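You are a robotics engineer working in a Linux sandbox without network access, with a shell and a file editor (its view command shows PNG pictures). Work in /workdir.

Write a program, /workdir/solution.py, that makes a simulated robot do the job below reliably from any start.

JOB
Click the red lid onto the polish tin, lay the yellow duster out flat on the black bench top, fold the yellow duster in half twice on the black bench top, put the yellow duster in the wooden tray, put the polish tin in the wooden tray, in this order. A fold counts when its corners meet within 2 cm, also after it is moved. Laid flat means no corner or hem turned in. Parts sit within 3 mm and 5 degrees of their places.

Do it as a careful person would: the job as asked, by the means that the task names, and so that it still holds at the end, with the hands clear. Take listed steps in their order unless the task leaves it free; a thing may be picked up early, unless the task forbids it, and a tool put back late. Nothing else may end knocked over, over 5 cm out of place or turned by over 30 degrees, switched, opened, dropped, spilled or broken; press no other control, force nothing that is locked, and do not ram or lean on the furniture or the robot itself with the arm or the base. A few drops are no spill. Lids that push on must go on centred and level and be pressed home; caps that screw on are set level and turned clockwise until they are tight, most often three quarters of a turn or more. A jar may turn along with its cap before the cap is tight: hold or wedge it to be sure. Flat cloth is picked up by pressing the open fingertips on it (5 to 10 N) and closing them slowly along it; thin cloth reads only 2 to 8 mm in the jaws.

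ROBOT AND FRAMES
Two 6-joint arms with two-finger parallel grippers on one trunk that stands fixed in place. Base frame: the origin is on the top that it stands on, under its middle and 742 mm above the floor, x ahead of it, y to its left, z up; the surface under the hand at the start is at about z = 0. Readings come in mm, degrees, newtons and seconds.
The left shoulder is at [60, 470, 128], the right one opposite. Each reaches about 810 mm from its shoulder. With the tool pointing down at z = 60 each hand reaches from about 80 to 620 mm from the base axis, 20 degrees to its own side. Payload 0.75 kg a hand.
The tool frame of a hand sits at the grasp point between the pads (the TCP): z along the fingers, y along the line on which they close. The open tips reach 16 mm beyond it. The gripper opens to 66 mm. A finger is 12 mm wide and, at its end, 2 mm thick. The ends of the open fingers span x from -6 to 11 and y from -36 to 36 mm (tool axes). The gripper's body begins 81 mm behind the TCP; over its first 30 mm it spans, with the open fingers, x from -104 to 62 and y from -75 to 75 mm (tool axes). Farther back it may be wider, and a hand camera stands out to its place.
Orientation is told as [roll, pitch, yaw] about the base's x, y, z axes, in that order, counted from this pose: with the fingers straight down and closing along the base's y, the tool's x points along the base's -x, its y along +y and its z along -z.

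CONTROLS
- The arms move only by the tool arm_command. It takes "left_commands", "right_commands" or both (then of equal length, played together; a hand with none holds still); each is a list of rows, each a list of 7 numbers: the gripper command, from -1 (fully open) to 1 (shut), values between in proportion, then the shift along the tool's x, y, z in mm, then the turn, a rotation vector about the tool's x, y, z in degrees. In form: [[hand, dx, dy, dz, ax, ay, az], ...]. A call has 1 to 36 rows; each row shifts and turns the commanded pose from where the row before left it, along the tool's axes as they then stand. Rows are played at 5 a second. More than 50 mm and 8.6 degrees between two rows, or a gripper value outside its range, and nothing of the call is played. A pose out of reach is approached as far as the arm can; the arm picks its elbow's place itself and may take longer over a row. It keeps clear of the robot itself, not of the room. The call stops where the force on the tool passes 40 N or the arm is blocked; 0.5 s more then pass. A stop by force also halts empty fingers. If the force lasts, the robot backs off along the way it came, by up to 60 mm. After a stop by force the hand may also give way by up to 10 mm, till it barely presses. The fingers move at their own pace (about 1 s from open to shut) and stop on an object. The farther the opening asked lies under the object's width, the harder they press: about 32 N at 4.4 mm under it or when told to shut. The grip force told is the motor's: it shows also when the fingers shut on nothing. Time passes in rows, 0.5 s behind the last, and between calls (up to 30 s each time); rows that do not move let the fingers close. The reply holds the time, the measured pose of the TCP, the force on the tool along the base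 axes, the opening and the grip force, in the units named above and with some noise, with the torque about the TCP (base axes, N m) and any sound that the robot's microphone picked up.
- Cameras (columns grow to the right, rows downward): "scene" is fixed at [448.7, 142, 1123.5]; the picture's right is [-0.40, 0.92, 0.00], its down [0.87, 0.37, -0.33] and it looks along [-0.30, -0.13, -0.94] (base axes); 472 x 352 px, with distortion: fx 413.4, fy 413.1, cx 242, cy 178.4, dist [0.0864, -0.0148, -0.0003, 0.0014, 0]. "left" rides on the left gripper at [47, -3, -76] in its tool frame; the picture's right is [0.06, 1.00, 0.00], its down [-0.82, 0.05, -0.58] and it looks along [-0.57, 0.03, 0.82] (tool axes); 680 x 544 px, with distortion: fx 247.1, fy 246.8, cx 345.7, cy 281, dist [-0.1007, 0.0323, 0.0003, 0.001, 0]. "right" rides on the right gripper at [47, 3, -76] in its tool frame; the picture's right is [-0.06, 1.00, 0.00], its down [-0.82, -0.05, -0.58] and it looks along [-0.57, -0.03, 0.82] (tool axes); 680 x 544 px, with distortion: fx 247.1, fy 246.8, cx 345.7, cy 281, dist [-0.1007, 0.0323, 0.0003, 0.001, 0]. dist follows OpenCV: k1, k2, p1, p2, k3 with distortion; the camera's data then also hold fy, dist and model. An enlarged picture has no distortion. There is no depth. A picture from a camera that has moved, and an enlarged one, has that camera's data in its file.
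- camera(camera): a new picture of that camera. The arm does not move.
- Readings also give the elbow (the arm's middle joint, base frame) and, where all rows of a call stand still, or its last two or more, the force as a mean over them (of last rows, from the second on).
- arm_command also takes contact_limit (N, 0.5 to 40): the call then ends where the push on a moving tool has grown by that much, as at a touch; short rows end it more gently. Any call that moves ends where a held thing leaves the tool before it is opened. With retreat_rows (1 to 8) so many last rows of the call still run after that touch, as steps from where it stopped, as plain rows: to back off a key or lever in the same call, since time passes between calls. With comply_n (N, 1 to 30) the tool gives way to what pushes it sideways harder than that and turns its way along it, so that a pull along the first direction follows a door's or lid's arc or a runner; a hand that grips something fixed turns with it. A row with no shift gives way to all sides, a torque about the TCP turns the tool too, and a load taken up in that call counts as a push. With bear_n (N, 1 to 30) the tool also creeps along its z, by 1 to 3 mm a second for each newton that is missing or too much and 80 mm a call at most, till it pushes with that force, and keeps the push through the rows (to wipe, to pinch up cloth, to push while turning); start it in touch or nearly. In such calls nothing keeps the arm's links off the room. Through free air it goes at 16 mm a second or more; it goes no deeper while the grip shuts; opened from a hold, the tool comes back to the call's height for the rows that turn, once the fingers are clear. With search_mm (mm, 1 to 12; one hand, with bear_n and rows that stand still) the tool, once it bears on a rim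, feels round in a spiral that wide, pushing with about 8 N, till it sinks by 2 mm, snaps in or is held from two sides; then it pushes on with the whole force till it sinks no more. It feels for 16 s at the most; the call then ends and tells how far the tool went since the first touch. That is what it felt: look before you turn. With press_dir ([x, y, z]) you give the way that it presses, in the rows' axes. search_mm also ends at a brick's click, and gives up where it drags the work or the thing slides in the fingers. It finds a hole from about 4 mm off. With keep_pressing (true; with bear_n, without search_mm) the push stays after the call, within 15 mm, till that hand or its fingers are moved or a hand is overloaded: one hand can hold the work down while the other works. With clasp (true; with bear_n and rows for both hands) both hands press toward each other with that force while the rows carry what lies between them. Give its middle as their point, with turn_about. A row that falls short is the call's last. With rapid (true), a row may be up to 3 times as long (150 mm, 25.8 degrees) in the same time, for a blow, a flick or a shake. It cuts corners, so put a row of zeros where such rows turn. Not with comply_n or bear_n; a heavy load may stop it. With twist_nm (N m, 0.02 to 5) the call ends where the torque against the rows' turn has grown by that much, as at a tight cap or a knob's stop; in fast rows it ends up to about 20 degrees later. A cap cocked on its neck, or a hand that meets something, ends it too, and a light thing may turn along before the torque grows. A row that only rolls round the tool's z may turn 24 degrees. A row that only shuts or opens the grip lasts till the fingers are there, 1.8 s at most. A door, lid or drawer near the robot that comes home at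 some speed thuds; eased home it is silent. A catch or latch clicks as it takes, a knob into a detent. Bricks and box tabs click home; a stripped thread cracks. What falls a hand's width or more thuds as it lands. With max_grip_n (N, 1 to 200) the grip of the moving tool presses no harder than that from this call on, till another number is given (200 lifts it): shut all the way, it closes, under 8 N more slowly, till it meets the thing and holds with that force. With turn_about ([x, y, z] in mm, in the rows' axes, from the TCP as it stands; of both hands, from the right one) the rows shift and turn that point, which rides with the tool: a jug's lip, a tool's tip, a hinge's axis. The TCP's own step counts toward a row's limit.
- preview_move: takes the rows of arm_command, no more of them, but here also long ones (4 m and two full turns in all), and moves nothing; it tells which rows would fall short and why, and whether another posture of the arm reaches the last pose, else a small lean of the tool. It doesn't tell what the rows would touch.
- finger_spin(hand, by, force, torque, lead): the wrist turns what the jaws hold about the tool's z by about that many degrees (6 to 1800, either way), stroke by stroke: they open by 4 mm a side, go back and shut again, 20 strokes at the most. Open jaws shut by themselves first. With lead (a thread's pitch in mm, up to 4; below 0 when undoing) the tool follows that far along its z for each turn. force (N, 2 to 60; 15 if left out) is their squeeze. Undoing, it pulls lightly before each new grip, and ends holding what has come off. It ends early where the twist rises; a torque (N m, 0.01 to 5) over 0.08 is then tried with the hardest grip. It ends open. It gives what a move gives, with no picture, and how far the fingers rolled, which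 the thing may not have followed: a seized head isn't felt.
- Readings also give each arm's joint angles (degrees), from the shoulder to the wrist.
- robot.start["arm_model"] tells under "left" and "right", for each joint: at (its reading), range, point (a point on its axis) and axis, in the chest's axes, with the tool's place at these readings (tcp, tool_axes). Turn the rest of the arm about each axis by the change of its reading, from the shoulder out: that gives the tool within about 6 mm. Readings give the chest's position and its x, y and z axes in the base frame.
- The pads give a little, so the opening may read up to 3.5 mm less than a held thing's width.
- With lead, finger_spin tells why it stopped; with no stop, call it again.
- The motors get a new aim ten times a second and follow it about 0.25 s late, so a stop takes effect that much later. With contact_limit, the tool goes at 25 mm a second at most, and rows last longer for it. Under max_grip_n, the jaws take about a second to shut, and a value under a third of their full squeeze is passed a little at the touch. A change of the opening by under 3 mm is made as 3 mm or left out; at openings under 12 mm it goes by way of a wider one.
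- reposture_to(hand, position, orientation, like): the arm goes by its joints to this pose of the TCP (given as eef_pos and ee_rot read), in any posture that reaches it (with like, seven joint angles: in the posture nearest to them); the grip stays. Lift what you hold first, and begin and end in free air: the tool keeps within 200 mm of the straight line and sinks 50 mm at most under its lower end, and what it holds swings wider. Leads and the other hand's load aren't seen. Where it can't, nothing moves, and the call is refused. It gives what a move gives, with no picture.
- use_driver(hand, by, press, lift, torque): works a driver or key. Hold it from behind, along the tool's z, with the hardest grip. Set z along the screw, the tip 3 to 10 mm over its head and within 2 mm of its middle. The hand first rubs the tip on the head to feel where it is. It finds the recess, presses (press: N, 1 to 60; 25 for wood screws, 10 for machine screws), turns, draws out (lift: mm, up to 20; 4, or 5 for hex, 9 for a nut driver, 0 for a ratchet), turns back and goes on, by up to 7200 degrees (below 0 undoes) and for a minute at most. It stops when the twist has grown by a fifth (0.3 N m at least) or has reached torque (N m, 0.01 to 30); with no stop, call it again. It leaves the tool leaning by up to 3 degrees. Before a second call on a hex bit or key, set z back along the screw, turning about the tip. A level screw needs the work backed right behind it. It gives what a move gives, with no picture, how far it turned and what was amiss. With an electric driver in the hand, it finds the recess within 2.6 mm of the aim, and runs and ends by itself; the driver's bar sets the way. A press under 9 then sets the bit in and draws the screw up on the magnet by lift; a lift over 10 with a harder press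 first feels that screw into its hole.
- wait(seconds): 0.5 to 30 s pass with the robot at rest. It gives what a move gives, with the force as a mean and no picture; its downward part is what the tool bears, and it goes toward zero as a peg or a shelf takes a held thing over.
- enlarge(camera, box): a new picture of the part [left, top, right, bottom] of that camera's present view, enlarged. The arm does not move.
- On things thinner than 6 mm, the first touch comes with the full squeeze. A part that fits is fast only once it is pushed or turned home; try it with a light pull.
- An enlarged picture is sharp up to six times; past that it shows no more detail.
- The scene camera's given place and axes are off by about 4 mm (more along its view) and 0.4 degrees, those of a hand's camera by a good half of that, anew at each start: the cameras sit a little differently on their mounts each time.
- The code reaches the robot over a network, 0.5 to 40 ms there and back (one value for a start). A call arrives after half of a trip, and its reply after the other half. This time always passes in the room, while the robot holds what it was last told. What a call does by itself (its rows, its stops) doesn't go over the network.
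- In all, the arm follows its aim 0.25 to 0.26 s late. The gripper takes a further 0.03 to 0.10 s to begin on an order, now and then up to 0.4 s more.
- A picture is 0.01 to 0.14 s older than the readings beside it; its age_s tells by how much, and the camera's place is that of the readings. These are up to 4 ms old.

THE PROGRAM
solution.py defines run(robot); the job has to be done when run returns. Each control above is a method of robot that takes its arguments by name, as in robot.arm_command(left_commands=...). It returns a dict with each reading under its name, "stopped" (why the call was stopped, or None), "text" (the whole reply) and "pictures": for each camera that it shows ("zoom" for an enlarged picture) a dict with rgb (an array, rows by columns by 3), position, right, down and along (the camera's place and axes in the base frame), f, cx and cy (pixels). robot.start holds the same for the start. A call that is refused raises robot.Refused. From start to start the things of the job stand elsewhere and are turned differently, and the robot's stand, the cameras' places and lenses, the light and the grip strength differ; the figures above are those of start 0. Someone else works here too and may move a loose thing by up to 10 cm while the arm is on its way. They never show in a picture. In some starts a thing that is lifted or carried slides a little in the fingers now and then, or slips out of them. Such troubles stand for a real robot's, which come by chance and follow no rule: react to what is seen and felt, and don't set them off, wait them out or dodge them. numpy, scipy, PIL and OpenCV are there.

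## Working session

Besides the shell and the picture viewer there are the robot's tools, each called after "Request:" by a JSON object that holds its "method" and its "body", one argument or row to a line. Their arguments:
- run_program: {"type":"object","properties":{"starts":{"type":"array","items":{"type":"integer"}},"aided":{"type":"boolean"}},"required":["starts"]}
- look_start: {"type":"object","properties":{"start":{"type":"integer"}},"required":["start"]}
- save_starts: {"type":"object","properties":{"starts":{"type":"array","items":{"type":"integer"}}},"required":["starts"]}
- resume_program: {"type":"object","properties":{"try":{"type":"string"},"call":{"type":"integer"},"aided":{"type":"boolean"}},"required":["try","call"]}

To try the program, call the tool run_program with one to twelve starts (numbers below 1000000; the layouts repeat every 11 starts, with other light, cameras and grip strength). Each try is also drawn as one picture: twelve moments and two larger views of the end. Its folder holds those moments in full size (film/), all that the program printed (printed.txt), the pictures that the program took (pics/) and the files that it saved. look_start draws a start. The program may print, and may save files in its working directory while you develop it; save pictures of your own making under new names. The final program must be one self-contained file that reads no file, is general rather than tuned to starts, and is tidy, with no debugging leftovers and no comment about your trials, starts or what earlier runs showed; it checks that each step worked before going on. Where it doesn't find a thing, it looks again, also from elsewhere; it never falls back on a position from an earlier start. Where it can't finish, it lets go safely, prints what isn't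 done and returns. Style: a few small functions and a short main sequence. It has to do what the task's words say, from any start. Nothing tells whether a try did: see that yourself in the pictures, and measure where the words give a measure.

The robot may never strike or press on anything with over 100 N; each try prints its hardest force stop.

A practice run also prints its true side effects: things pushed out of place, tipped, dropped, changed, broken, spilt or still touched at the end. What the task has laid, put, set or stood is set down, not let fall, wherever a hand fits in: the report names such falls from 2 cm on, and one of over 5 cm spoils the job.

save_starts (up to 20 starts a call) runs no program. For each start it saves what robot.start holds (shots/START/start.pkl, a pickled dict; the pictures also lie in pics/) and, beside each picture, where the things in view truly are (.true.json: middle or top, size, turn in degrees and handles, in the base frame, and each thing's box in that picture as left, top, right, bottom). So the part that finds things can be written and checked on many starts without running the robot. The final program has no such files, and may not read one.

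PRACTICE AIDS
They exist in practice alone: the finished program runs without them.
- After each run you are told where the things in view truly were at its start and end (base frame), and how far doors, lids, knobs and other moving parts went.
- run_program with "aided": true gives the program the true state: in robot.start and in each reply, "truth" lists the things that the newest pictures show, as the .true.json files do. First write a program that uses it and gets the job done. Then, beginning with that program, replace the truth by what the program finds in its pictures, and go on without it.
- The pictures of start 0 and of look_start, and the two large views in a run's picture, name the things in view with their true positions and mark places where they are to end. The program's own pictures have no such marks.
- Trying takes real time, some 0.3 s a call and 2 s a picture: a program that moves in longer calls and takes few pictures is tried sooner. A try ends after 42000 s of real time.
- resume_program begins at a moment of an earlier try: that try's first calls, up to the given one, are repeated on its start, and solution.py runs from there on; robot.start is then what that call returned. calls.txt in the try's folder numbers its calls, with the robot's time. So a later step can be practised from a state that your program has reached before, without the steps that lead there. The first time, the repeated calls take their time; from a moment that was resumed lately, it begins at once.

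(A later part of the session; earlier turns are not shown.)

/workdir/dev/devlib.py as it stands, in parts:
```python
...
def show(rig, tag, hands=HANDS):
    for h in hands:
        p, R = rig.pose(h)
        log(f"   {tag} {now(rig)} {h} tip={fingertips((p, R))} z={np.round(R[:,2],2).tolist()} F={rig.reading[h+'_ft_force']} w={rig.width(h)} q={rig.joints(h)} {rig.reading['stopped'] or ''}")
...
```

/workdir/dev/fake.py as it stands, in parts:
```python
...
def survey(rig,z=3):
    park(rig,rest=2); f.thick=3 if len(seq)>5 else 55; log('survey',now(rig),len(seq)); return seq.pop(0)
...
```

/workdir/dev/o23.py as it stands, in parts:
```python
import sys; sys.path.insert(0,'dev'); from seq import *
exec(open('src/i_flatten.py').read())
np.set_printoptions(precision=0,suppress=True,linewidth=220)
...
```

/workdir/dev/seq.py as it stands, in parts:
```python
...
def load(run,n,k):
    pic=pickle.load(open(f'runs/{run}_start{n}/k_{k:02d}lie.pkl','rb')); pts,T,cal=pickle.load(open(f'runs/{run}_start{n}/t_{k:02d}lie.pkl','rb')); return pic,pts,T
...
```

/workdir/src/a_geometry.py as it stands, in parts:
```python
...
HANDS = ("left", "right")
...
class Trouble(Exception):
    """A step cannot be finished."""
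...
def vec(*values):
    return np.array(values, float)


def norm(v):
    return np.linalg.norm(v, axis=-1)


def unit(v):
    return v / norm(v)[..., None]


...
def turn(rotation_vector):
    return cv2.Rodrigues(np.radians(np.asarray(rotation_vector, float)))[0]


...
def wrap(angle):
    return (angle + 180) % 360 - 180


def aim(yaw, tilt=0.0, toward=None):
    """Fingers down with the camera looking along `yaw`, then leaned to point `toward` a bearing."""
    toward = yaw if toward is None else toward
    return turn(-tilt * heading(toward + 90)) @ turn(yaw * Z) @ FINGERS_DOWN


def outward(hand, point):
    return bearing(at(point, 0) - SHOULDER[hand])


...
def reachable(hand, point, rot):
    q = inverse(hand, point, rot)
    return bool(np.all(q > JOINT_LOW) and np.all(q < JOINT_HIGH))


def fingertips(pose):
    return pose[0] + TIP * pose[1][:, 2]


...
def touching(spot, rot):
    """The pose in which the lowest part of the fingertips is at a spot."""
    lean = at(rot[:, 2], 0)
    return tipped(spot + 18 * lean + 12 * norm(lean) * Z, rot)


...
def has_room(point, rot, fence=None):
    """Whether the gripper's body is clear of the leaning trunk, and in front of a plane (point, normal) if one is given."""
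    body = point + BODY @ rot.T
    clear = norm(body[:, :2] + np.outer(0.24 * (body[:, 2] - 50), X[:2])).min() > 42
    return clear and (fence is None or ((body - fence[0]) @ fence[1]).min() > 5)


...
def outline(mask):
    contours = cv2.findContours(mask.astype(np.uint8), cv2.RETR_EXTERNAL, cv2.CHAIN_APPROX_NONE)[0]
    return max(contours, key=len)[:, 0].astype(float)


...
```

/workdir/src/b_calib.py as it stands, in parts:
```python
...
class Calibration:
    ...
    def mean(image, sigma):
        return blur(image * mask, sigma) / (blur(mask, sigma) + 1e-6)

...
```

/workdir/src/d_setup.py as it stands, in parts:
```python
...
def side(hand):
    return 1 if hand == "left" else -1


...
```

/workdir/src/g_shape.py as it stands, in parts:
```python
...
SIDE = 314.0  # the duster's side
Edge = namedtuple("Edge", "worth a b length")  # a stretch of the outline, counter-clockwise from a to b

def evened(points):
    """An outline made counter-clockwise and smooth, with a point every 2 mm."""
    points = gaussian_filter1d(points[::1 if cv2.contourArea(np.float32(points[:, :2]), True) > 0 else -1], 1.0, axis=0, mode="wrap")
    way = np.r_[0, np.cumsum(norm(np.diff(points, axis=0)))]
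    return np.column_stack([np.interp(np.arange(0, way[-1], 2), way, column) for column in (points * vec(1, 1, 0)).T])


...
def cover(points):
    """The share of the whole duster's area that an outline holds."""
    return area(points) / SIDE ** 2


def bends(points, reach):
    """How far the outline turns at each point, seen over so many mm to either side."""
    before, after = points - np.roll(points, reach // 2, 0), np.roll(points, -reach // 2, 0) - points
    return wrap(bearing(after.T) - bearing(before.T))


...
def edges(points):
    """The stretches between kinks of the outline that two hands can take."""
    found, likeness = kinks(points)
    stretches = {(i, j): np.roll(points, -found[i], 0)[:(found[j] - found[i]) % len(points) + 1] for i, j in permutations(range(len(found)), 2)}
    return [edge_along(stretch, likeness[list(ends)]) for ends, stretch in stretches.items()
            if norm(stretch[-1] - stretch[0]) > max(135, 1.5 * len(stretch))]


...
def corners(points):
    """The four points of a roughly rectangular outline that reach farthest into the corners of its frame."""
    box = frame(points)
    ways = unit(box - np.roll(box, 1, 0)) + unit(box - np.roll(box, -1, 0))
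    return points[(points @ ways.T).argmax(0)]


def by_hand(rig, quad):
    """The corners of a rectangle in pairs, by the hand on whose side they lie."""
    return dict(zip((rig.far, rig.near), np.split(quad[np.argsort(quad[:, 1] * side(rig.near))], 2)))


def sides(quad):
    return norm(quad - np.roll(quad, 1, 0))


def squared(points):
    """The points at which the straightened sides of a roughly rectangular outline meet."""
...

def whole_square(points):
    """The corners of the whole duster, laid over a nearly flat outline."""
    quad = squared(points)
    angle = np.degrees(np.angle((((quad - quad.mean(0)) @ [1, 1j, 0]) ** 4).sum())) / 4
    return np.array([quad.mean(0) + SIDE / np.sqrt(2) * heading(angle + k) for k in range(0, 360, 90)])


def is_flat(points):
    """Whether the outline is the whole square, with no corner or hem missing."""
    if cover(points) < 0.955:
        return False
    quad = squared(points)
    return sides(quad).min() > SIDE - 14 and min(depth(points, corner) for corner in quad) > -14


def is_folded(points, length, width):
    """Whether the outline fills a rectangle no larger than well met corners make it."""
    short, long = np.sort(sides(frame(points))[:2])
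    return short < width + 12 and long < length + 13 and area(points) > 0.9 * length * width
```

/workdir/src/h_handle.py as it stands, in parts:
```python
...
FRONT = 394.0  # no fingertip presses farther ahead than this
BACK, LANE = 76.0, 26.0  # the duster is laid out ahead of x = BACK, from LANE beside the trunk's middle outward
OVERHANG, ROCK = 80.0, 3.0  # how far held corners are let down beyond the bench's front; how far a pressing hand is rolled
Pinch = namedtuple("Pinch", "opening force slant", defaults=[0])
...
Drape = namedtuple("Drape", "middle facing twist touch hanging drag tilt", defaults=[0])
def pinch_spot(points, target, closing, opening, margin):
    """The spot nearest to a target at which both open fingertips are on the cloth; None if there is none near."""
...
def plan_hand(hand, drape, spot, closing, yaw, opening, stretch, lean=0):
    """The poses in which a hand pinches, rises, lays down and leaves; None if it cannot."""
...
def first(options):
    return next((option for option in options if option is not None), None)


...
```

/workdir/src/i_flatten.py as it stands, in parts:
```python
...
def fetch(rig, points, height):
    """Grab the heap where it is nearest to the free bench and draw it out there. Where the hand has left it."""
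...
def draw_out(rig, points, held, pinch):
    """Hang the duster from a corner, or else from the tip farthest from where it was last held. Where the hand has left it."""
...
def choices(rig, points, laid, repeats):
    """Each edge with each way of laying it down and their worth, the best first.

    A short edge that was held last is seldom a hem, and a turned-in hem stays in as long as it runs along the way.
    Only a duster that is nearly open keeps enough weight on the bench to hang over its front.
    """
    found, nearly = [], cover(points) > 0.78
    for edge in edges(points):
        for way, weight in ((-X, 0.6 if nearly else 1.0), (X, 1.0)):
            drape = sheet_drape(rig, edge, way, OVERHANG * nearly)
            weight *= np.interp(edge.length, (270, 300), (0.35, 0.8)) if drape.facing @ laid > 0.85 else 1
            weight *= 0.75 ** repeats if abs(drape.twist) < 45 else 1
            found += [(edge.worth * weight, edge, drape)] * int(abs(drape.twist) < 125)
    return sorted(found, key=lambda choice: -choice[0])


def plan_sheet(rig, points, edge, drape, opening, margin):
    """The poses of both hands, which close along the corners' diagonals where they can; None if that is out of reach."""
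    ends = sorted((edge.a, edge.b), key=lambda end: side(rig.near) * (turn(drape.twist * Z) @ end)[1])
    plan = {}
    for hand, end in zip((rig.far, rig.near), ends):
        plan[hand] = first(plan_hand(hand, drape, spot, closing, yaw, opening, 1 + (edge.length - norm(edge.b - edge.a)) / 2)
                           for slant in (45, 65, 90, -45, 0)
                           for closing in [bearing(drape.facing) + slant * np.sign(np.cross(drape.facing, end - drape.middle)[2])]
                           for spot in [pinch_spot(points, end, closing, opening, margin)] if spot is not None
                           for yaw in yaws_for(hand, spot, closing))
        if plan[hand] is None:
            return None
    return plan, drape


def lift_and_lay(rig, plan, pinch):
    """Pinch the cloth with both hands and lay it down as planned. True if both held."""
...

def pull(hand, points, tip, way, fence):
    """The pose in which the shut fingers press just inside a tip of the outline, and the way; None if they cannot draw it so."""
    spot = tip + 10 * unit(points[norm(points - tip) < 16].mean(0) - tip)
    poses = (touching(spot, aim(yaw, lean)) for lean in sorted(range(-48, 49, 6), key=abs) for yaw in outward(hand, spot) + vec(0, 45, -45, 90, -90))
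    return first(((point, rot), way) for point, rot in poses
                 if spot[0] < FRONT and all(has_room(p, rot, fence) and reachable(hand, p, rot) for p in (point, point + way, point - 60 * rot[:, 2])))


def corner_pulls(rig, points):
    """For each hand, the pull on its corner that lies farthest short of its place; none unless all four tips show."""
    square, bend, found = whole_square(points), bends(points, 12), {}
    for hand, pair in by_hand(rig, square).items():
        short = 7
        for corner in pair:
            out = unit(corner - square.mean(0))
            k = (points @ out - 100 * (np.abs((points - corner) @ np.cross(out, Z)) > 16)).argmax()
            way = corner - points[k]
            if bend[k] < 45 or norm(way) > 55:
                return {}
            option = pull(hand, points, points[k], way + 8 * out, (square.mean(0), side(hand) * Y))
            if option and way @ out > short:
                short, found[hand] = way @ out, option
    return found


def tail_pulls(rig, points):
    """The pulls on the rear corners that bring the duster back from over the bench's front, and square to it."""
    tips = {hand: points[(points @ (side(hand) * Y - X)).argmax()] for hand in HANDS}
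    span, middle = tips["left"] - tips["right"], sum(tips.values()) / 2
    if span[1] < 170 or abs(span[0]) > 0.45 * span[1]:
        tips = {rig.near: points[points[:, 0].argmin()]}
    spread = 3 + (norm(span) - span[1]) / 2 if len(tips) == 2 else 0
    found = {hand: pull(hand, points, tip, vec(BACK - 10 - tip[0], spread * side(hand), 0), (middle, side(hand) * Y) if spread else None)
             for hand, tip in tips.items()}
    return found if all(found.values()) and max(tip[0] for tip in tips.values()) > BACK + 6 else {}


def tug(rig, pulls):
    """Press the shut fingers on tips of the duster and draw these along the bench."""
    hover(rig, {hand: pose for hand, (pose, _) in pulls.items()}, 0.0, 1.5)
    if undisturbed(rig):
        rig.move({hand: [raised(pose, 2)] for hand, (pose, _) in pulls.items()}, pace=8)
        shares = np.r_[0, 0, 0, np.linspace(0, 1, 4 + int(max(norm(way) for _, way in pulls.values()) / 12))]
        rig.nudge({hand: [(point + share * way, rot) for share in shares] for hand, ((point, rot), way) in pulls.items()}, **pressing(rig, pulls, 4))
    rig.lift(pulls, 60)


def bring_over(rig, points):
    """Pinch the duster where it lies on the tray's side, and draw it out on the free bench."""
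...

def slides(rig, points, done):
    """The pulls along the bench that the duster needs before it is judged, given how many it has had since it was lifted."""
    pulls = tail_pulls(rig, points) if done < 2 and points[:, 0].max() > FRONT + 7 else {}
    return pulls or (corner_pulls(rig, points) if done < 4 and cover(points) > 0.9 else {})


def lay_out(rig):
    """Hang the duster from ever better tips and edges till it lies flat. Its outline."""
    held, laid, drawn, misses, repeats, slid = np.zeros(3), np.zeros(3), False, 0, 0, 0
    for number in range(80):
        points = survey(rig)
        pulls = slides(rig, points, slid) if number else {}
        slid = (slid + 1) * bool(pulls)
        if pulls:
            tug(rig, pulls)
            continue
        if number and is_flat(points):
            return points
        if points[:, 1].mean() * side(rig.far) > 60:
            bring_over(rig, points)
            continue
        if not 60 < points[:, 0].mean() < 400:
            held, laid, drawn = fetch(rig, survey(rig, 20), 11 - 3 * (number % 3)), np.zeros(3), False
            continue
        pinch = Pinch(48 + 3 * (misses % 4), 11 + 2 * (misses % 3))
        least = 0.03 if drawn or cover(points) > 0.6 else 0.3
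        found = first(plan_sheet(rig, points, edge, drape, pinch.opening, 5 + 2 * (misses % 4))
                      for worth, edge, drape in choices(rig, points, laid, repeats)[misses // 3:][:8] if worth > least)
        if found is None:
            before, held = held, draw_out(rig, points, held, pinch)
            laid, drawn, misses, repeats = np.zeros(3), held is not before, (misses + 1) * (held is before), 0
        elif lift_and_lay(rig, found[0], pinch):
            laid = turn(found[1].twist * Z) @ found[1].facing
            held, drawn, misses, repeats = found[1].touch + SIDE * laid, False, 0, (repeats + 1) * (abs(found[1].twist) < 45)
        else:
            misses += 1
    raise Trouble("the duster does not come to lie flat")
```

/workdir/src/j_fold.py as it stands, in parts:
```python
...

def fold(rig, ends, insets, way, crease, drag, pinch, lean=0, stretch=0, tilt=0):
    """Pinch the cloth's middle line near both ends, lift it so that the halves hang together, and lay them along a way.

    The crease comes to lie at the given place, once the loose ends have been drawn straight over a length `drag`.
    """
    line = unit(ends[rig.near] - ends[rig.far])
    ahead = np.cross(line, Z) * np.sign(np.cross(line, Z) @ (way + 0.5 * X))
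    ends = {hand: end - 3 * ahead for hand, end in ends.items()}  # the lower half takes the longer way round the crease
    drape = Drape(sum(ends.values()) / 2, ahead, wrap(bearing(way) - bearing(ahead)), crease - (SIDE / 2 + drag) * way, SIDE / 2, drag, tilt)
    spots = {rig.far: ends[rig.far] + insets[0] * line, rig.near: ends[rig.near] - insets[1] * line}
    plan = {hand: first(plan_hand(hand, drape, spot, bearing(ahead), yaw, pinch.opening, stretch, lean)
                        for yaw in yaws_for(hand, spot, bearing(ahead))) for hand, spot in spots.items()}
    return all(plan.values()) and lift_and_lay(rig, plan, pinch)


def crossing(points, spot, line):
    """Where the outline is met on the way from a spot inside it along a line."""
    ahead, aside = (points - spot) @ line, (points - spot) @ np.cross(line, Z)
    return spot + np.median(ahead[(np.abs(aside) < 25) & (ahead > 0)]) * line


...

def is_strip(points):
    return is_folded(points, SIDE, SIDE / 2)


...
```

```bash
cd /workdir; cp -r src old/src_043; cat > /tmp/e.py <<'EOF'
import sys; sys.path.insert(0,'dev'); from ed import *
g,h,i,j,k='src/g_shape.py','src/h_handle.py','src/i_flatten.py','src/j_fold.py','src/k_tray.py'
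sub(g,'''

def evened(''','''Corner = namedtuple("Corner", "place out tip short sharp")  # where it belongs, its way out, the outline's tip there and its state


def evened(''')
cut(g,'def whole_square(','def is_folded(','''def whole_square(points):
    """The corners of the whole duster, laid over a nearly flat outline. The tip of one that is turned in is not sharp."""
    quad, bend, found = squared(points), bends(points, 20), []
    angle = np.degrees(np.angle((((quad - quad.mean(0)) @ [1, 1j, 0]) ** 4).sum())) / 4
    for out in map(heading, angle + np.arange(0, 360, 90)):
        place = quad.mean(0) + SIDE / np.sqrt(2) * out
        k = (points @ out - 100 * (np.abs((points - place) @ np.cross(out, Z)) > 16)).argmax()
        found.append(Corner(place, out, points[k], (place - points[k]) @ out, bend[k] > 56))
    return found


def flaw(corner):
    return max(corner.short, 0) + 10 * (not corner.sharp)


def flawed_sides(points):
    """The sides of a nearly flat duster, worth the more the more their corners need opening."""
    square = whole_square(points)
    return [Edge(1 + (flaw(a) + flaw(b)) / 15, a.place, b.place, SIDE - 3) for a, b in zip(square, square[1:] + square[:1])]


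def is_flat(points, slack=0):
    """Whether the outline is the whole square, with no corner or hem missing."""
    return cover(points) > 0.965 and sides(squared(points)).min() > SIDE - 14 and max(map(flaw, whole_square(points))) < 15 + slack


''')
sub(i,'for edge in edges(points):','for edge in flawed_sides(points) if cover(points) > 0.97 else edges(points):')
sub(i,'pinch_spot(points, end, closing, opening, margin)]','pinch_spot(points, points[norm(points - end).argmin()], closing, opening, margin)]')
cut(i,'def pull(','def tug(','''def pull(hand, points, tip, way, fence):
    """The pose in which the shut fingers press just inside a tip of the outline, and the way; None if they cannot draw it so."""
    spot = tip + 10 * unit(points[norm(points - tip) < 16].mean(0) - tip)
    if spot[0] > FRONT or any(x < FOOT[0] and abs(y) > FOOT[1] for x, y, _ in np.linspace(spot, spot + way, 20)):
        return None
    poses = (touching(spot, aim(yaw, lean)) for lean in sorted(range(-48, 49, 6), key=abs) for yaw in outward(hand, spot + way) + vec(0, 45, -45, 90, -90))
    return first(((point, rot), way) for point, rot in poses
                 if all(has_room(p, rot, fence) and reachable(hand, p, rot) for p in (point, point + way, point - 60 * rot[:, 2])))


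def corner_pulls(points):
    """For each hand, the pull on its corner that lies farthest short of its place; none unless all four tips show."""
    square, found = whole_square(points), {}
    middle = np.mean([corner.place for corner in square], 0)
    if all(corner.sharp and norm(corner.place - corner.tip) < 55 for corner in square):
        for corner in sorted(square, key=flaw):
            hand = "left" if corner.out[1] > 0 else "right"
            option = corner.short > 10 and pull(hand, points, corner.tip, corner.place - corner.tip + 8 * corner.out, (middle, side(hand) * Y))
            found.update({hand: option} if option else {})
    return found


def tail_pulls(rig, points):
    """The pulls on the rear corners that bring the duster back from over the bench's front, and square to it."""
    tips = {hand: points[(points @ (side(hand) * Y - X)).argmax()] for hand in HANDS}
    span, middle, s = tips["left"] - tips["right"], sum(tips.values()) / 2, side(rig.near)
    spread = 3 + (norm(span) - span[1]) / 2
    inward = -s * max(0, s * tips[rig.near][1] + spread + 8 - FOOT[1])
    found = {hand: pull(hand, points, tip, vec(BACK - 10 - tip[0], inward + spread * side(hand), 0), (middle, side(hand) * Y)) for hand, tip in tips.items()}
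    if span[1] < 170 or abs(span[0]) > 0.45 * span[1] or not all(found.values()):
        tips = {rig.near: points[points[:, 0].argmin()]}
        found = {hand: pull(hand, points, tip, vec(max(BACK - 10 - tip[0], -110), 0, 0), None) for hand, tip in tips.items()}
    return found if all(found.values()) and max(tip[0] for tip in tips.values()) > BACK + 6 else {}


''')
cut(i,'def slides(',None,'''def slides(rig, points, done):
    """The pulls along the bench that the duster needs before it is judged, given how many it has had since it was lifted."""
    pulls = tail_pulls(rig, points) if done < 1 + (cover(points) > 0.7) and points[:, 0].max() > FRONT + 7 else {}
    return pulls or (corner_pulls(points) if done < 3 and cover(points) > 0.9 else {})


def lay_out(rig):
    """Hang the duster from ever better tips and edges till it lies flat. Its outline."""
    held, laid, drawn, misses, repeats, slid, near_misses = np.zeros(3), np.zeros(3), False, 0, 0, 0, 0
    for number in range(80):
        points = survey(rig)
        pulls = slides(rig, points, slid) if number else {}
        slid = (slid + 1) * bool(pulls)
        if pulls:
            tug(rig, pulls)
            continue
        if number and is_flat(points, 4 * max(0, near_misses - 2)):
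            return points
        near_misses += cover(points) > 0.98
        if points[:, 1].mean() * side(rig.far) > 60:
            bring_over(rig, points)
            continue
        if not 60 < points[:, 0].mean() < 400:
            held, laid, drawn = fetch(rig, survey(rig, 20), 15 - 4 * (number % 3)), np.zeros(3), False
            continue
        pinch = Pinch(48 + 3 * (misses % 4), 11 + 2 * (misses % 3))
        least = 0.03 if drawn or cover(points) > 0.6 else 0.3 if cover(points) > 0.33 else np.inf
        found = first(plan_sheet(rig, points, edge, drape, pinch.opening, 5 + 2 * (misses % 4))
                      for worth, edge, drape in choices(rig, points, laid, repeats)[misses // 3:][:8] if worth > least)
        if found is None:
            before, held = held, draw_out(rig, points, held, pinch)
            laid, drawn, misses, repeats = np.zeros(3), held is not before, (misses + 1) * (held is before), 0
        elif lift_and_lay(rig, found[0], pinch):
            laid = turn(found[1].twist * Z) @ found[1].facing
            held, drawn, misses, repeats = found[1].touch + SIDE * laid, False, 0, (repeats + 1) * (abs(found[1].twist) < 45)
        else:
            misses += 1
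    raise Trouble("the duster does not come to lie flat")
''')
sub(h,'OVERHANG, ROCK =','FOOT = 192.0, 342.0  # no fingertip slides behind this x and beyond this y, where the arms stand\nOVERHANG, ROCK =')
cut(j,'def fold(','def crossing(','''def fold(rig, ends, insets, allowances, way, crease, drag, pinch, lean=0, stretch=0, tilt=0):
    """Pinch the cloth's middle line near both ends, lift it so that the halves hang together, and lay them along a way.

    The lower half takes the longer way round the crease, and gets an allowance for that at each end (far hand first).
    The crease comes to lie at the given place, once the loose ends have been drawn straight over a length `drag`.
    """
    across = np.cross(unit(ends[0] - ends[1]), Z)
    across *= np.sign(across @ (way + 0.5 * X))
    far, near = (end - allowance * across for end, allowance in zip(ends, allowances))
    line = unit(near - far)
    ahead = unit(across - (across @ line) * line)
    drape = Drape((far + near) / 2, ahead, wrap(bearing(way) - bearing(ahead)), crease - (SIDE / 2 + drag) * way, SIDE / 2, drag, tilt)
    spots = {rig.far: far + insets[0] * line, rig.near: near - insets[1] * line}
    plan = {hand: first(plan_hand(hand, drape, spot, bearing(ahead), yaw, pinch.opening, stretch, lean)
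                        for yaw in yaws_for(hand, spot, bearing(ahead))) for hand, spot in spots.items()}
    return all(plan.values()) and lift_and_lay(rig, plan, pinch)


''')
cut(j,'def crossing(','def is_strip(','''def crossings(points, spot, line):
    """Where a line through a spot inside the outline enters and leaves it."""
    ahead, close = (points - spot) @ line, np.abs((points - spot) @ np.cross(line, Z)) < 25
    return [spot + np.median(ahead[close & (ahead * sign > 0)]) * line for sign in (-1, 1)]


def fold_once(rig, points):
    """Fold the flat duster into a strip whose crease faces the tray."""
    s, pairs = side(rig.near), by_hand(rig, squared(points))
    middle, line = sum(pairs.values()).mean(0) / 2, unit(pairs[rig.near].mean(0) - pairs[rig.far].mean(0))
    return fold(rig, crossings(points, middle, line), (9, 9), (8, 6.5), -s * Y, vec(BACK + SIDE / 2 + 4, 13 * s, 0), 50, Pinch(44, 10))


def fold_again(rig, points):
    """Fold the strip into a square whose new crease faces the robot. The middle line stands square on the strip's open edge.

    The unequal allowances meet halfway the shift between the halves that the tray's rim will cause.
    """
    s, (a, b) = side(rig.near), by_hand(rig, corners(points))[rig.near]
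    line = unit(np.cross(a - b, Z)) * np.sign(np.cross(a - b, Z)[1] * s)
    ends = crossings(points, (a + b) / 2 - SIDE / 4 * line, line)
    return fold(rig, ends, (10, 14), (3, 5.7), -X, vec(170, (13 + SIDE / 4) * s, 0), 165, Pinch(46, 21, 28), lean=30, stretch=-4, tilt=12)


''')
EOF
python3 /tmp/e.py; cat dev/fake.py; cat > dev/o29.py <<'EOF'
import sys; sys.path.insert(0,'dev'); from seq import *
exec(open('src/i_flatten.py').read())
np.set_printoptions(precision=0,suppress=True,linewidth=220)
class R: pass
for run in sys.argv[1:]:
  for d in sorted(glob.glob(f'runs/{run}_start*'),key=lambda d:int(d.split('start')[1])):
    n=int(d.split('start')[1]); rig=R(); rig.near,rig.far=HANDS if n%11==7 else HANDS[::-1]
    for f in sorted(glob.glob(d+'/t_*lie.pkl')):
        k=int(f.split('t_')[-1][:2]); pts,T,cal=pickle.load(open(f,'rb'))
        if pts[:,0].max()>FRONT+7: print(n,k,f'   tail {cover(pts):.2f}',{h:(fingertips(p)[:2],w[:2],round(np.degrees(np.arccos(-p[1][2,2])))) for h,(p,w) in tail_pulls(rig,pts).items()})
        if cover(pts)<0.965 or T is None: continue
        C=np.array(T['own_corners']); sq=whole_square(pts); D=np.sort(norm(C[:,None]-C)[np.triu_indices(4,1)])
        ch=None
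        if not is_flat(pts) and not corner_pulls(pts):
            c=choices(rig,pts,X,0); r=first((w,e,dr) for w,e,dr in c[:8] if plan_sheet(rig,pts,e,dr,48,5)); ch=r and (round(r[0],1),round(c[0][0],1),round(r[2].twist),r[2].drag)
        print(n,k,f'{cover(pts):.3f}',is_flat(pts),'flaws',np.array([flaw(c) for c in sq]),[int(c.sharp) for c in sq],'diag',D[4:],'pulls',list(corner_pulls(pts)),ch)
EOF
python3 dev/o29.py 043
```

```text
"""dry run: an ideal arm without physics, to catch coding errors and poses out of reach"""
import pickle, sys, os, runpy, numpy as np, json, glob
os.makedirs('/tmp/dry_start%s'%sys.argv[1],exist_ok=True); os.chdir('/tmp/dry_start%s'%sys.argv[1]); open('log.txt','w')
S=runpy.run_path('/workdir/solution.py'); G=S['run'].__globals__; globals().update({k:v for k,v in G.items() if not k.startswith('__')})
class Fake:
    class Refused(Exception): pass
    def __init__(s,n):
        s.start=pickle.load(open(f'/workdir/shots/{n}/start.pkl','rb')); s.T=json.load(open(f'/workdir/shots/{n}/pics/000_scene.true.json'))['things']
        s.r=dict(s.start); s.r.update(text='heard: snap',stopped=None); s.P={h:(vec(*s.r[h+'_eef_pos']),Rotation.from_euler('xyz',s.r[h+'_ee_rot'],degrees=True).as_matrix()@FINGERS_DOWN) for h in HANDS}; s.q={h:inverse(h,*s.P[h]) for h in HANDS}; s.n=0; s.thick=55
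    def arm_command(s,rapid=False,**k):
        s.n+=1; json.dumps(k)
        for h in HANDS:
            rows=k.get(h+'_commands')
            if not rows: continue
            assert len(rows)<=36; p,R=s.P[h]; assert not (rapid and 'bear_n' in k)
            for r in rows:
                assert norm(vec(*r[1:4]))<=(150 if rapid else 50) and norm(vec(*r[4:]))<=(25.8 if rapid else 8.6),r
                p=p+R@r[1:4]; R=R@turn(r[4:]); q=inverse(h,p,R,s.q[h][3])
                if np.any(q<vec(-174,-104,16,-174,-104,-174)) or np.any(q>vec(172,70,170,172,125,172)) or np.abs(q-s.q[h]).max()>35: print('call',s.n,'t',round(s.r['time_s'],1),h,'LIMIT',p,q,s.q[h])
                if not has_room(p,R): print('t',round(s.r['time_s'],1),h,'TRUNK',p)
                s.q[h]=q
            s.P[h]=p,R; n=len(rows); m=-1 if h=='left' else 1
            s.r.update({h+'_eef_pos':p.tolist(),h+'_ee_rot':Rotation.from_matrix(R@FINGERS_DOWN).as_euler('xyz',degrees=True).tolist(),h+'_joint angles':[m*q[0],q[1],0,q[2],m*q[3],q[4],m*q[5]],h+'_gripper_width':max(s.thick,33*(1-rows[-1][0]))})
        s.r['time_s']+=n*0.2+0.5; return dict(s.r)
    def camera(s,camera): return dict(s.r)
    def wait(s,seconds): s.r['time_s']+=seconds; return dict(s.r)
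    def enlarge(s,camera,box): return {'pictures':{'zoom':s.start['pictures'][camera]}}
f=Fake(int(sys.argv[1])); where={t['name']:vec(*t.get('centre',t.get('top',[0,0,0]))) for t in f.T}; s=1 if int(sys.argv[1])%11==7 else -1
G['calibrate']=lambda rig:None; Rig.PLAY=np.zeros(6)
G['undisturbed']=lambda *a:True
G['find_round']=lambda pic,thing,*a,**k:(at(where.get('polish tin lid' if thing.name=='red lid' else 'polish tin',vec(300,300*s,0)),thing.top),thing.radius)
G['lid_in_hand']=lambda rig,hand,pic,held:held
old_down=G['set_down']
def set_down(rig,hand,spot,h): old_down(rig,hand,spot,h); where['polish tin']=spot
G['set_down']=set_down
old_pack=G['pack_tin']
def rect(c,w,h,a=0):
    Q=[c+turn(a*Z)@vec(i*w/2,j*h/2,0) for i,j in((1,1),(-1,1),(-1,-1),(1,-1))]
    return evened(np.concatenate([np.linspace(Q[k-1],Q[k],120,endpoint=False) for k in range(4)]))
heap=rect(at(where['yellow duster'],0),110,200); tray=G['locate_tray'](type('R',(Rig,),{'near':'left' if s>0 else 'right'})(f))
seq=[heap,heap,rect(vec(240,170*s,0),90,280,10),rect(vec(240,170*s,0),230,290,20),rect(vec(235,170*s,0),310,310,3),rect(vec(233,92*s,0),312,155,2),rect(vec(246,92*s,0),157,157,-2)]
slot=tray.middle+38*np.sign(150.5-tray.middle[0])*tray.length; berth=slot+130*tray.length-266*tray.across
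seq+=[rect(berth,157,157,bearing(slanted(tray,25))+45)]+[rect(slot,157,157,bearing(tray.length))]*5
print('tray',tray.middle,round(bearing(tray.length)),'berth',berth)
def survey(rig,z=3):
    park(rig,rest=2); f.thick=3 if len(seq)>5 else 55; log('survey',now(rig),len(seq)); return seq.pop(0)
G['survey']=survey
S['run'](f); print('time',round(f.r['time_s']),'calls',f.n,'left',len(seq))
100 7    tail 0.81 {'left': (array([167., -26.]), array([-97.,   3.]), 12), 'right': (array([ 152., -315.]), array([-80.,  -3.]), 0)}
100 8 0.998 True flaws [5. 5. 0. 7.] [1, 1, 1, 1] diag [436. 444.] pulls [] None
100 15    tail 0.31 {'right': (array([ 188., -181.]), array([-110.,    0.]), 0)}
100 19    tail 0.80 {'left': (array([171., -27.]), array([-101.,    3.]), 12), 'right': (array([ 174., -312.]), array([-100.,   -3.]), 0)}
100 20 0.967 False flaws [ 6.  5. 13. 54.] [1, 1, 1, 0] diag [363. 428.] pulls [] (np.float64(2.1), np.float64(2.1), -87, 104.0)
100 21    tail 0.80 {'left': (array([165., -28.]), array([-96.,   3.]), 12), 'right': (array([ 191., -319.]), array([-119.,   -3.]), 0)}
100 22 0.993 False flaws [ 7.  0. 30.  5.] [1, 1, 0, 1] diag [406. 444.] pulls [] (np.float64(1.8), np.float64(3.4), 8, 70)
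100 23 0.994 False flaws [ 7.  1. 27.  5.] [1, 1, 0, 1] diag [412. 444.] pulls [] (np.float64(1.7), np.float64(3.1), 8, 70)
100 24 0.999 False flaws [ 6.  0. 24.  5.] [1, 1, 0, 1] diag [416. 444.] pulls [] (np.float64(1.6), np.float64(2.9), 6, 70)
100 25 0.999 False flaws [ 6.  0. 24.  4.] [1, 1, 0, 1] diag [415. 444.] pulls [] (np.float64(1.6), np.float64(2.9), 5, 70)
100 26    tail 0.78 {'left': (array([182., -37.]), array([-113.,    6.]), 12), 'right': (array([ 170., -327.]), array([-97.,  -0.]), 0)}
100 27 1.008 False flaws [ 6.  1. 23.  0.] [1, 1, 0, 1] diag [416. 448.] pulls [] (np.float64(2.6), np.float64(2.6), -91, 104.0)
100 28 1.006 False flaws [ 7.  2. 23.  0.] [1, 1, 0, 1] diag [415. 448.] pulls [] (np.float64(2.7), np.float64(2.7), -92, 104.0)
100 29 1.005 False flaws [ 6.  1. 23.  0.] [1, 1, 0, 1] diag [415. 448.] pulls [] (np.float64(1.5), np.float64(2.6), -2, 70)
100 30 0.997 False flaws [ 6.  2. 30.  0.] [1, 1, 0, 1] diag [409. 446.] pulls [] (np.float64(1.9), np.float64(3.1), 88, 70)
100 31    tail 0.80 {'left': (array([187., -20.]), array([-119.,    5.]), 12), 'right': (array([ 150., -310.]), array([-76.,  -5.]), 0)}
100 32 1.000 False flaws [11.  5. 24.  0.] [1, 1, 0, 1] diag [410. 444.] pulls [] (np.float64(2.9), np.float64(2.9), -92, 104.0)
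101 6    tail 0.80 {'left': (array([164., -20.]), array([-95.,   3.]), 12), 'right': (array([ 183., -315.]), array([-112.,   -3.]), 0)}
101 7 1.008 False flaws [ 9.  0. 22.  7.] [1, 1, 0, 1] diag [412. 441.] pulls [] (np.float64(1.6), np.float64(2.9), 4, 104.0)
101 8    tail 0.79 {'left': (array([172., -42.]), array([-101.,    4.]), 12), 'right': (array([ 168., -326.]), array([-95.,  -2.]), 0)}
101 9 1.006 False flaws [ 3. 23.  0. 11.] [1, 0, 1, 1] diag [408. 444.] pulls [] (np.float64(2.7), np.float64(2.7), -89, 104.0)
101 10    tail 0.84 {'left': (array([165., -19.]), array([-94.,   4.]), 12), 'right': (array([ 142., -300.]), array([-69.,  -4.]), 0)}
101 11 1.011 False flaws [ 6. 22.  0.  9.] [1, 0, 1, 1] diag [411. 442.] pulls [] (np.float64(2.9), np.float64(2.9), -89, 104.0)
101 12    tail 0.86 {'left': (array([156., -29.]), array([-86.,   3.]), 12), 'right': (array([ 141., -313.]), array([-68.,  -3.]), 0)}
101 13 1.011 False flaws [10.  6. 22.  0.] [1, 1, 0, 1] diag [411. 442.] pulls [] (np.float64(2.9), np.float64(2.9), -90, 104.0)
101 14 0.976 False flaws [13. 19.  6.  1.] [1, 0, 1, 1] diag [422. 429.] pulls [] (np.float64(3.1), np.float64(3.1), -88, 104.0)
101 15 0.982 False flaws [ 7. 20.  6.  0.] [1, 0, 1, 1] diag [422. 435.] pulls [] (np.float64(2.8), np.float64(2.8), -89, 104.0)
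101 16    tail 0.49 {}
102 5    tail 0.46 {'right': (array([ 213., -210.]), array([-110.,    0.]), 0)}
102 6    tail 0.54 {'right': (array([ 146., -225.]), array([-71.,   0.]), 0)}
102 8    tail 0.96 {'left': (array([130., -40.]), array([-60.,   4.]), 12), 'right': (array([  96., -322.]), array([-23.,  -4.]), 0)}
102 9 0.981 False flaws [20.  4. 37.  4.] [1, 1, 0, 1] diag [367. 439.] pulls [] (np.float64(2.2), np.float64(3.7), -6, 70)
102 10    tail 0.80 {'left': (array([172.,   9.]), array([-103.,    3.]), 12), 'right': (array([ 172., -278.]), array([-98.,  -3.]), 0)}
102 11 1.002 False flaws [ 4.  0. 16.  5.] [1, 1, 1, 1] diag [426. 443.] pulls ['right'] None
102 12 1.005 True flaws [ 4.  0. 15.  5.] [1, 1, 1, 1] diag [429. 444.] pulls ['right'] None
102 13 1.000 True flaws [ 4.  7. 15.  5.] [1, 1, 1, 1] diag [429. 442.] pulls ['right'] None
102 14 0.998 False flaws [ 4. 26. 14.  6.] [1, 0, 1, 1] diag [430. 435.] pulls [] (np.float64(2.2), np.float64(3.0), 4, 70)
102 15    tail 0.86 {'right': (array([135., -56.]), array([-63.,   0.]), 12)}
102 16 0.998 False flaws [38.  0.  8.  5.] [0, 1, 1, 1] diag [395. 443.] pulls [] (np.float64(3.6), np.float64(3.6), -89, 104.0)
102 17    tail 0.83 {'left': (array([170., -25.]), array([-101.,    3.]), 12), 'right': (array([ 152., -319.]), array([-78.,  -3.]), 0)}
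102 18 1.014 True flaws [3. 4. 0. 8.] [1, 1, 1, 1] diag [436. 446.] pulls [] None
102 19 1.017 True flaws [3. 5. 0. 4.] [1, 1, 1, 1] diag [439. 446.] pulls [] None
102 20    tail 0.50 {}
103 7    tail 0.78 {'left': (array([109., -36.]), array([-39.,   4.]), 12), 'right': (array([  79., -252.]), array([-4., -4.]), 0)}
103 9    tail 0.78 {'left': (array([177., -42.]), array([-107.,    3.]), 12), 'right': (array([ 162., -320.]), array([-88.,  -3.]), 0)}
103 10 1.001 False flaws [ 5. 22.  1.  3.] [1, 0, 1, 1] diag [419. 444.] pulls [] (np.float64(2.7), np.float64(2.7), -89, 104.0)
103 11 1.001 False flaws [ 5. 22.  1.  3.] [1, 0, 1, 1] diag [418. 443.] pulls [] (np.float64(2.8), np.float64(2.8), -86, 104.0)
103 12 1.001 False flaws [ 5. 21.  1.  4.] [1, 0, 1, 1] diag [420. 443.] pulls [] (np.float64(2.7), np.float64(2.7), -83, 104.0)
103 20    tail 0.61 {'left': (array([111., -48.]), array([-50.,   3.]), 36), 'right': (array([ 106., -201.]), array([-33.,  -3.]), 24)}
103 23    tail 0.79 {'left': (array([178., -21.]), array([-109.,    3.]), 12), 'right': (array([ 163., -299.]), array([-89.,  -3.]), 0)}
103 24 0.991 False flaws [ 6.  7.  4. 21.] [1, 1, 1, 0] diag [426. 437.] pulls [] (np.float64(2.2), np.float64(2.7), 1, 104.0)
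104 7    tail 0.61 {'left': (array([ 89., -37.]), array([-19.,   8.]), 12), 'right': (array([ 155., -215.]), array([-84.,  -8.]), 0)}
104 12    tail 0.53 {}
104 13    tail 0.53 {}
104 15    tail 0.70 {'left': (array([216.,  29.]), array([-149.,    3.]), 12), 'right': (array([ 206., -266.]), array([-134.,   -3.]), 0)}
104 16 0.986 False flaws [ 5.  0. 44.  7.] [1, 1, 0, 1] diag [377. 438.] pulls [] (np.float64(2.4), np.float64(4.4), 8, 70)
104 17    tail 0.73 {'left': (array([200., -54.]), array([-130.,    4.]), 12), 'right': (array([ 175., -305.]), array([-102.,   -4.]), 0)}
104 18 0.992 False flaws [ 2. 45.  0.  6.] [1, 0, 1, 1] diag [376. 444.] pulls [] (np.float64(4.1), np.float64(4.1), -89, 104.0)
104 19    tail 0.85 {'left': (array([148., -79.]), array([-77.,  16.]), 12), 'right': (array([ 151., -336.]), array([-78.,  10.]), 0)}
104 20 0.993 False flaws [10.  8. 44.  0.] [1, 1, 0, 1] diag [372. 438.] pulls [] (np.float64(4.5), np.float64(4.5), -91, 104.0)
104 21    tail 0.86 {'left': (array([185., -41.]), array([-117.,   20.]), 12), 'right': (array([ 152., -338.]), array([-80.,  12.]), 0)}
104 22 0.994 False flaws [11.  8. 44.  0.] [1, 1, 0, 1] diag [372. 438.] pulls [] (np.float64(2.7), np.float64(4.5), 81, 70)
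104 23    tail 0.78 {'left': (array([166.,  13.]), array([-96.,   3.]), 12), 'right': (array([ 173., -240.]), array([-99.,  -3.]), 0)}
104 24 0.991 False flaws [ 5.  0. 46.  7.] [1, 1, 0, 1] diag [376. 440.] pulls [] (np.float64(2.7), np.float64(4.5), -89, 70)
104 25    tail 0.79 {'left': (array([171., -66.]), array([-101.,    3.]), 12), 'right': (array([ 159., -313.]), array([-85.,  -3.]), 0)}
104 26 0.991 False flaws [ 2. 46.  3. 10.] [1, 0, 1, 1] diag [370. 442.] pulls [] (np.float64(4.2), np.float64(4.2), -89, 104.0)
104 27    tail 0.85 {'left': (array([157., -27.]), array([-88.,   3.]), 12), 'right': (array([ 151., -318.]), array([-78.,  -3.]), 0)}
104 28 1.004 True flaws [9. 5. 1. 8.] [1, 1, 1, 1] diag [434. 437.] pulls [] None
104 29 1.005 True flaws [3. 5. 2. 4.] [1, 1, 1, 1] diag [438. 442.] pulls [] None
104 30    tail 0.50 {}
105 4    tail 0.71 {'left': (array([112.,  19.]), array([-42.,   4.]), 12), 'right': (array([ 144., -274.]), array([-72.,  -4.]), 0)}
105 6    tail 0.58 {'left': (array([227., -47.]), array([-158.,   25.]), 12), 'right': (array([ 251., -344.]), array([-180.,   18.]), 0)}
105 7 1.002 False flaws [ 4.  0. 21.  6.] [1, 1, 0, 1] diag [421. 441.] pulls [] (np.float64(1.5), np.float64(2.8), 1, 70)
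105 8 1.002 False flaws [ 4.  0. 21.  6.] [1, 1, 0, 1] diag [421. 441.] pulls [] (np.float64(1.4), np.float64(2.8), 1, 70)
105 9 1.002 False flaws [ 4.  0. 20.  6.] [1, 1, 0, 1] diag [421. 441.] pulls [] (np.float64(1.4), np.float64(2.7), 1, 70)
105 10 1.002 False flaws [ 5.  0. 20.  6.] [1, 1, 0, 1] diag [421. 441.] pulls [] (np.float64(1.4), np.float64(2.7), 1, 70)
105 11    tail 0.50 {}
105 27    tail 0.85 {'left': (array([158., -10.]), array([-89.,   3.]), 12), 'right': (array([ 147., -302.]), array([-74.,  -3.]), 0)}
105 28 1.000 True flaws [12.  1.  5.  7.] [1, 1, 1, 1] diag [430. 441.] pulls ['left'] None
105 29 1.008 True flaws [1. 8. 1. 5.] [1, 1, 1, 1] diag [436. 445.] pulls [] None
105 30 1.008 True flaws [1. 8. 1. 4.] [1, 1, 1, 1] diag [436. 446.] pulls [] None
105 31 1.009 True flaws [1. 8. 1. 4.] [1, 1, 1, 1] diag [436. 447.] pulls [] None
105 32    tail 0.50 {}
106 1    tail 0.22 {}
106 2    tail 0.21 {}
106 6    tail 0.60 {}
106 7    tail 0.66 {'left': (array([ 99., 170.]), array([-26.,   4.]), 0), 'right': (array([117., -19.]), array([-52.,  -4.]), 12)}
106 10 0.988 False flaws [15.  8.  0.  4.] [1, 1, 1, 1] diag [436. 442.] pulls ['left'] None
106 11    tail 0.98 {'left': (array([ 99., 330.]), array([-27.,  -3.]), 0), 'right': (array([97., 37.]), array([-28.,  -9.]), 12)}
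106 11 0.983 False flaws [ 3. 38.  9.  2.] [1, 0, 1, 1] diag [436. 443.] pulls [] (np.float64(3.0), np.float64(4.1), -1, 104.0)
106 12    tail 0.94 {'left': (array([156., 310.]), array([-82.,   4.]), 0), 'right': (array([181.,  19.]), array([-114.,   -4.]), 12)}
106 13 0.985 True flaws [13. 12.  4.  0.] [1, 1, 1, 1] diag [431. 434.] pulls ['left', 'right'] None
106 14 0.999 True flaws [0. 3. 1. 4.] [1, 1, 1, 1] diag [441. 445.] pulls [] None
106 23    tail 0.91 {'left': (array([154., 306.]), array([-81.,   3.]), 0), 'right': (array([155.,  22.]), array([-86.,  -3.]), 12)}
106 24 0.968 False flaws [30.  4.  9. 18.] [0, 1, 1, 1] diag [409. 413.] pulls [] (np.float64(1.4), np.float64(1.4), -1, 70)
106 25    tail 0.92 {'left': (array([177., 296.]), array([-103.,    4.]), 0), 'right': (array([199.,   8.]), array([-131.,   -4.]), 12)}
106 26 0.982 False flaws [19.  8.  9.  1.] [1, 1, 1, 1] diag [420. 441.] pulls ['right'] None
106 27 0.995 True flaws [8. 8. 5. 2.] [1, 1, 1, 1] diag [435. 439.] pulls [] None
106 28 1.001 True flaws [1. 5. 1. 8.] [1, 1, 1, 1] diag [436. 445.] pulls [] None
106 29 1.002 True flaws [1. 5. 1. 7.] [1, 1, 1, 1] diag [436. 445.] pulls [] None
106 32    tail 0.25 {'left': (array([262.,  55.]), array([-110.,    0.]), 0)}
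107 7    tail 0.57 {'left': (array([243.,  -0.]), array([-175.,   12.]), 12), 'right': (array([ 152., -218.]), array([-79., -12.]), 0)}
107 10    tail 0.77 {'left': (array([190.,  39.]), array([-122.,    4.]), 12), 'right': (array([ 156., -244.]), array([-83.,  -4.]), 0)}
107 11 0.999 True flaws [12.  3.  9.  0.] [1, 1, 1, 1] diag [426. 445.] pulls ['right'] None
107 12 0.996 True flaws [7. 3. 2. 3.] [1, 1, 1, 1] diag [439. 441.] pulls [] None
107 15    tail 0.25 {'right': (array([220., -81.]), array([-110.,    0.]), 0)}
107 20    tail 0.30 {'right': (array([ 251., -114.]), array([-110.,    0.]), 0)}
107 22    tail 0.46 {}
108 7    tail 0.38 {'left': (array([253.,  -5.]), array([-187.,    5.]), 18), 'right': (array([ 305., -223.]), array([-232.,   -5.]), 0)}
108 10    tail 0.78 {'left': (array([185., -15.]), array([-115.,    5.]), 12), 'right': (array([ 146., -292.]), array([-72.,  -5.]), 0)}
108 11 0.979 False flaws [36.  4. 24.  0.] [0, 1, 0, 1] diag [384. 443.] pulls [] (np.float64(3.0), np.float64(3.4), 0, 104.0)
108 12    tail 0.76 {'left': (array([177.,   4.]), array([-107.,    3.]), 12), 'right': (array([ 174., -290.]), array([-101.,   -3.]), 0)}
108 13 0.991 True flaws [9. 0. 9. 5.] [1, 1, 1, 1] diag [432. 444.] pulls [] None
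108 14 1.001 True flaws [4. 0. 6. 3.] [1, 1, 1, 1] diag [440. 444.] pulls [] None
108 17    tail 0.25 {'right': (array([273., -68.]), array([-110.,    0.]), 0)}
108 29    tail 0.79 {'left': (array([167., -18.]), array([-99.,   4.]), 12), 'right': (array([ 199., -317.]), array([-127.,   -4.]), 0)}
108 30 0.977 False flaws [11.  0. 45. 10.] [1, 1, 0, 1] diag [390. 439.] pulls [] (np.float64(2.4), np.float64(4.7), 10, 70)
109 4    tail 0.48 {'right': (array([ 164., -202.]), array([-88.,   0.]), 0)}
109 5    tail 0.53 {'right': (array([ 133., -177.]), array([-59.,   0.]), 0)}
109 8    tail 0.81 {'left': (array([179., -26.]), array([-110.,    3.]), 12), 'right': (array([ 161., -321.]), array([-88.,  -3.]), 0)}
109 9 1.004 True flaws [5. 0. 2. 7.] [1, 1, 1, 1] diag [440. 440.] pulls [] None
109 12    tail 0.25 {'right': (array([227., -59.]), array([-110.,    0.]), 0)}
110 5    tail 0.34 {'left': (array([ 254., -115.]), array([-189.,   22.]), 24), 'right': (array([ 281., -342.]), array([-207.,   15.]), 0)}
110 12    tail 0.78 {'left': (array([172., -37.]), array([-102.,    3.]), 12), 'right': (array([ 161., -315.]), array([-87.,  -3.]), 0)}
110 13 0.986 True flaws [5. 8. 4. 8.] [1, 1, 1, 1] diag [432. 440.] pulls [] None
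110 14 1.000 True flaws [5. 3. 3. 5.] [1, 1, 1, 1] diag [440. 441.] pulls [] None
110 15    tail 0.49 {}
110 19    tail 0.22 {'right': (array([ 252., -335.]), array([-110.,    0.]), 0)}
110 21    tail 0.27 {}
117 1    tail 0.22 {}
117 2    tail 0.22 {}
117 4    tail 0.47 {'left': (array([169., 233.]), array([-93.,   0.]), 0)}
117 6    tail 0.84 {'left': (array([ 78., 279.]), array([-5.,  5.]), 0), 'right': (array([113.,   1.]), array([-48.,  -5.]), 18)}
117 8    tail 0.90 {'left': (array([182.,  79.]), array([-107.,    0.]), 0)}
117 9    tail 0.95 {'left': (array([128.,  78.]), array([-53.,   0.]), 0)}
117 10    tail 0.95 {'left': (array([116.,  80.]), array([-41.,   0.]), 0)}
117 11    tail 0.95 {'left': (array([108.,  67.]), array([-37.,   0.]), 12)}
117 12    tail 0.96 {'left': (array([106.,  51.]), array([-35.,   0.]), 12)}
117 13    tail 0.95 {'left': (array([182., 294.]), array([-110.,    3.]), 0), 'right': (array([181.,   3.]), array([-113.,   -3.]), 12)}
117 14 0.990 False flaws [29.  9. 35.  0.] [0, 1, 0, 1] diag [375. 441.] pulls [] (np.float64(3.0), np.float64(3.9), 83, 104.0)
117 16    tail 0.94 {'left': (array([145., 310.]), array([-72.,   3.]), 0), 'right': (array([161.,  17.]), array([-92.,  -3.]), 12)}
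117 17 0.984 False flaws [ 0. 54.  1.  4.] [1, 0, 1, 1] diag [363. 448.] pulls [] (np.float64(3.7), np.float64(4.6), -1, 104.0)
117 18    tail 0.97 {'left': (array([164., 294.]), array([-91.,   4.]), 0), 'right': (array([186.,   2.]), array([-116.,   -4.]), 12)}
117 18 0.973 False flaws [10. 43. 13.  3.] [1, 0, 1, 1] diag [386. 423.] pulls [] (np.float64(1.3), np.float64(4.8), -7, 70)
117 19 0.999 True flaws [10. 11.  7.  0.] [1, 1, 1, 1] diag [429. 438.] pulls ['right', 'left'] None
117 20 1.009 True flaws [5. 2. 6. 0.] [1, 1, 1, 1] diag [435. 446.] pulls [] None
117 23    tail 0.25 {'left': (array([269.,  56.]), array([-110.,    0.]), 0)}
```

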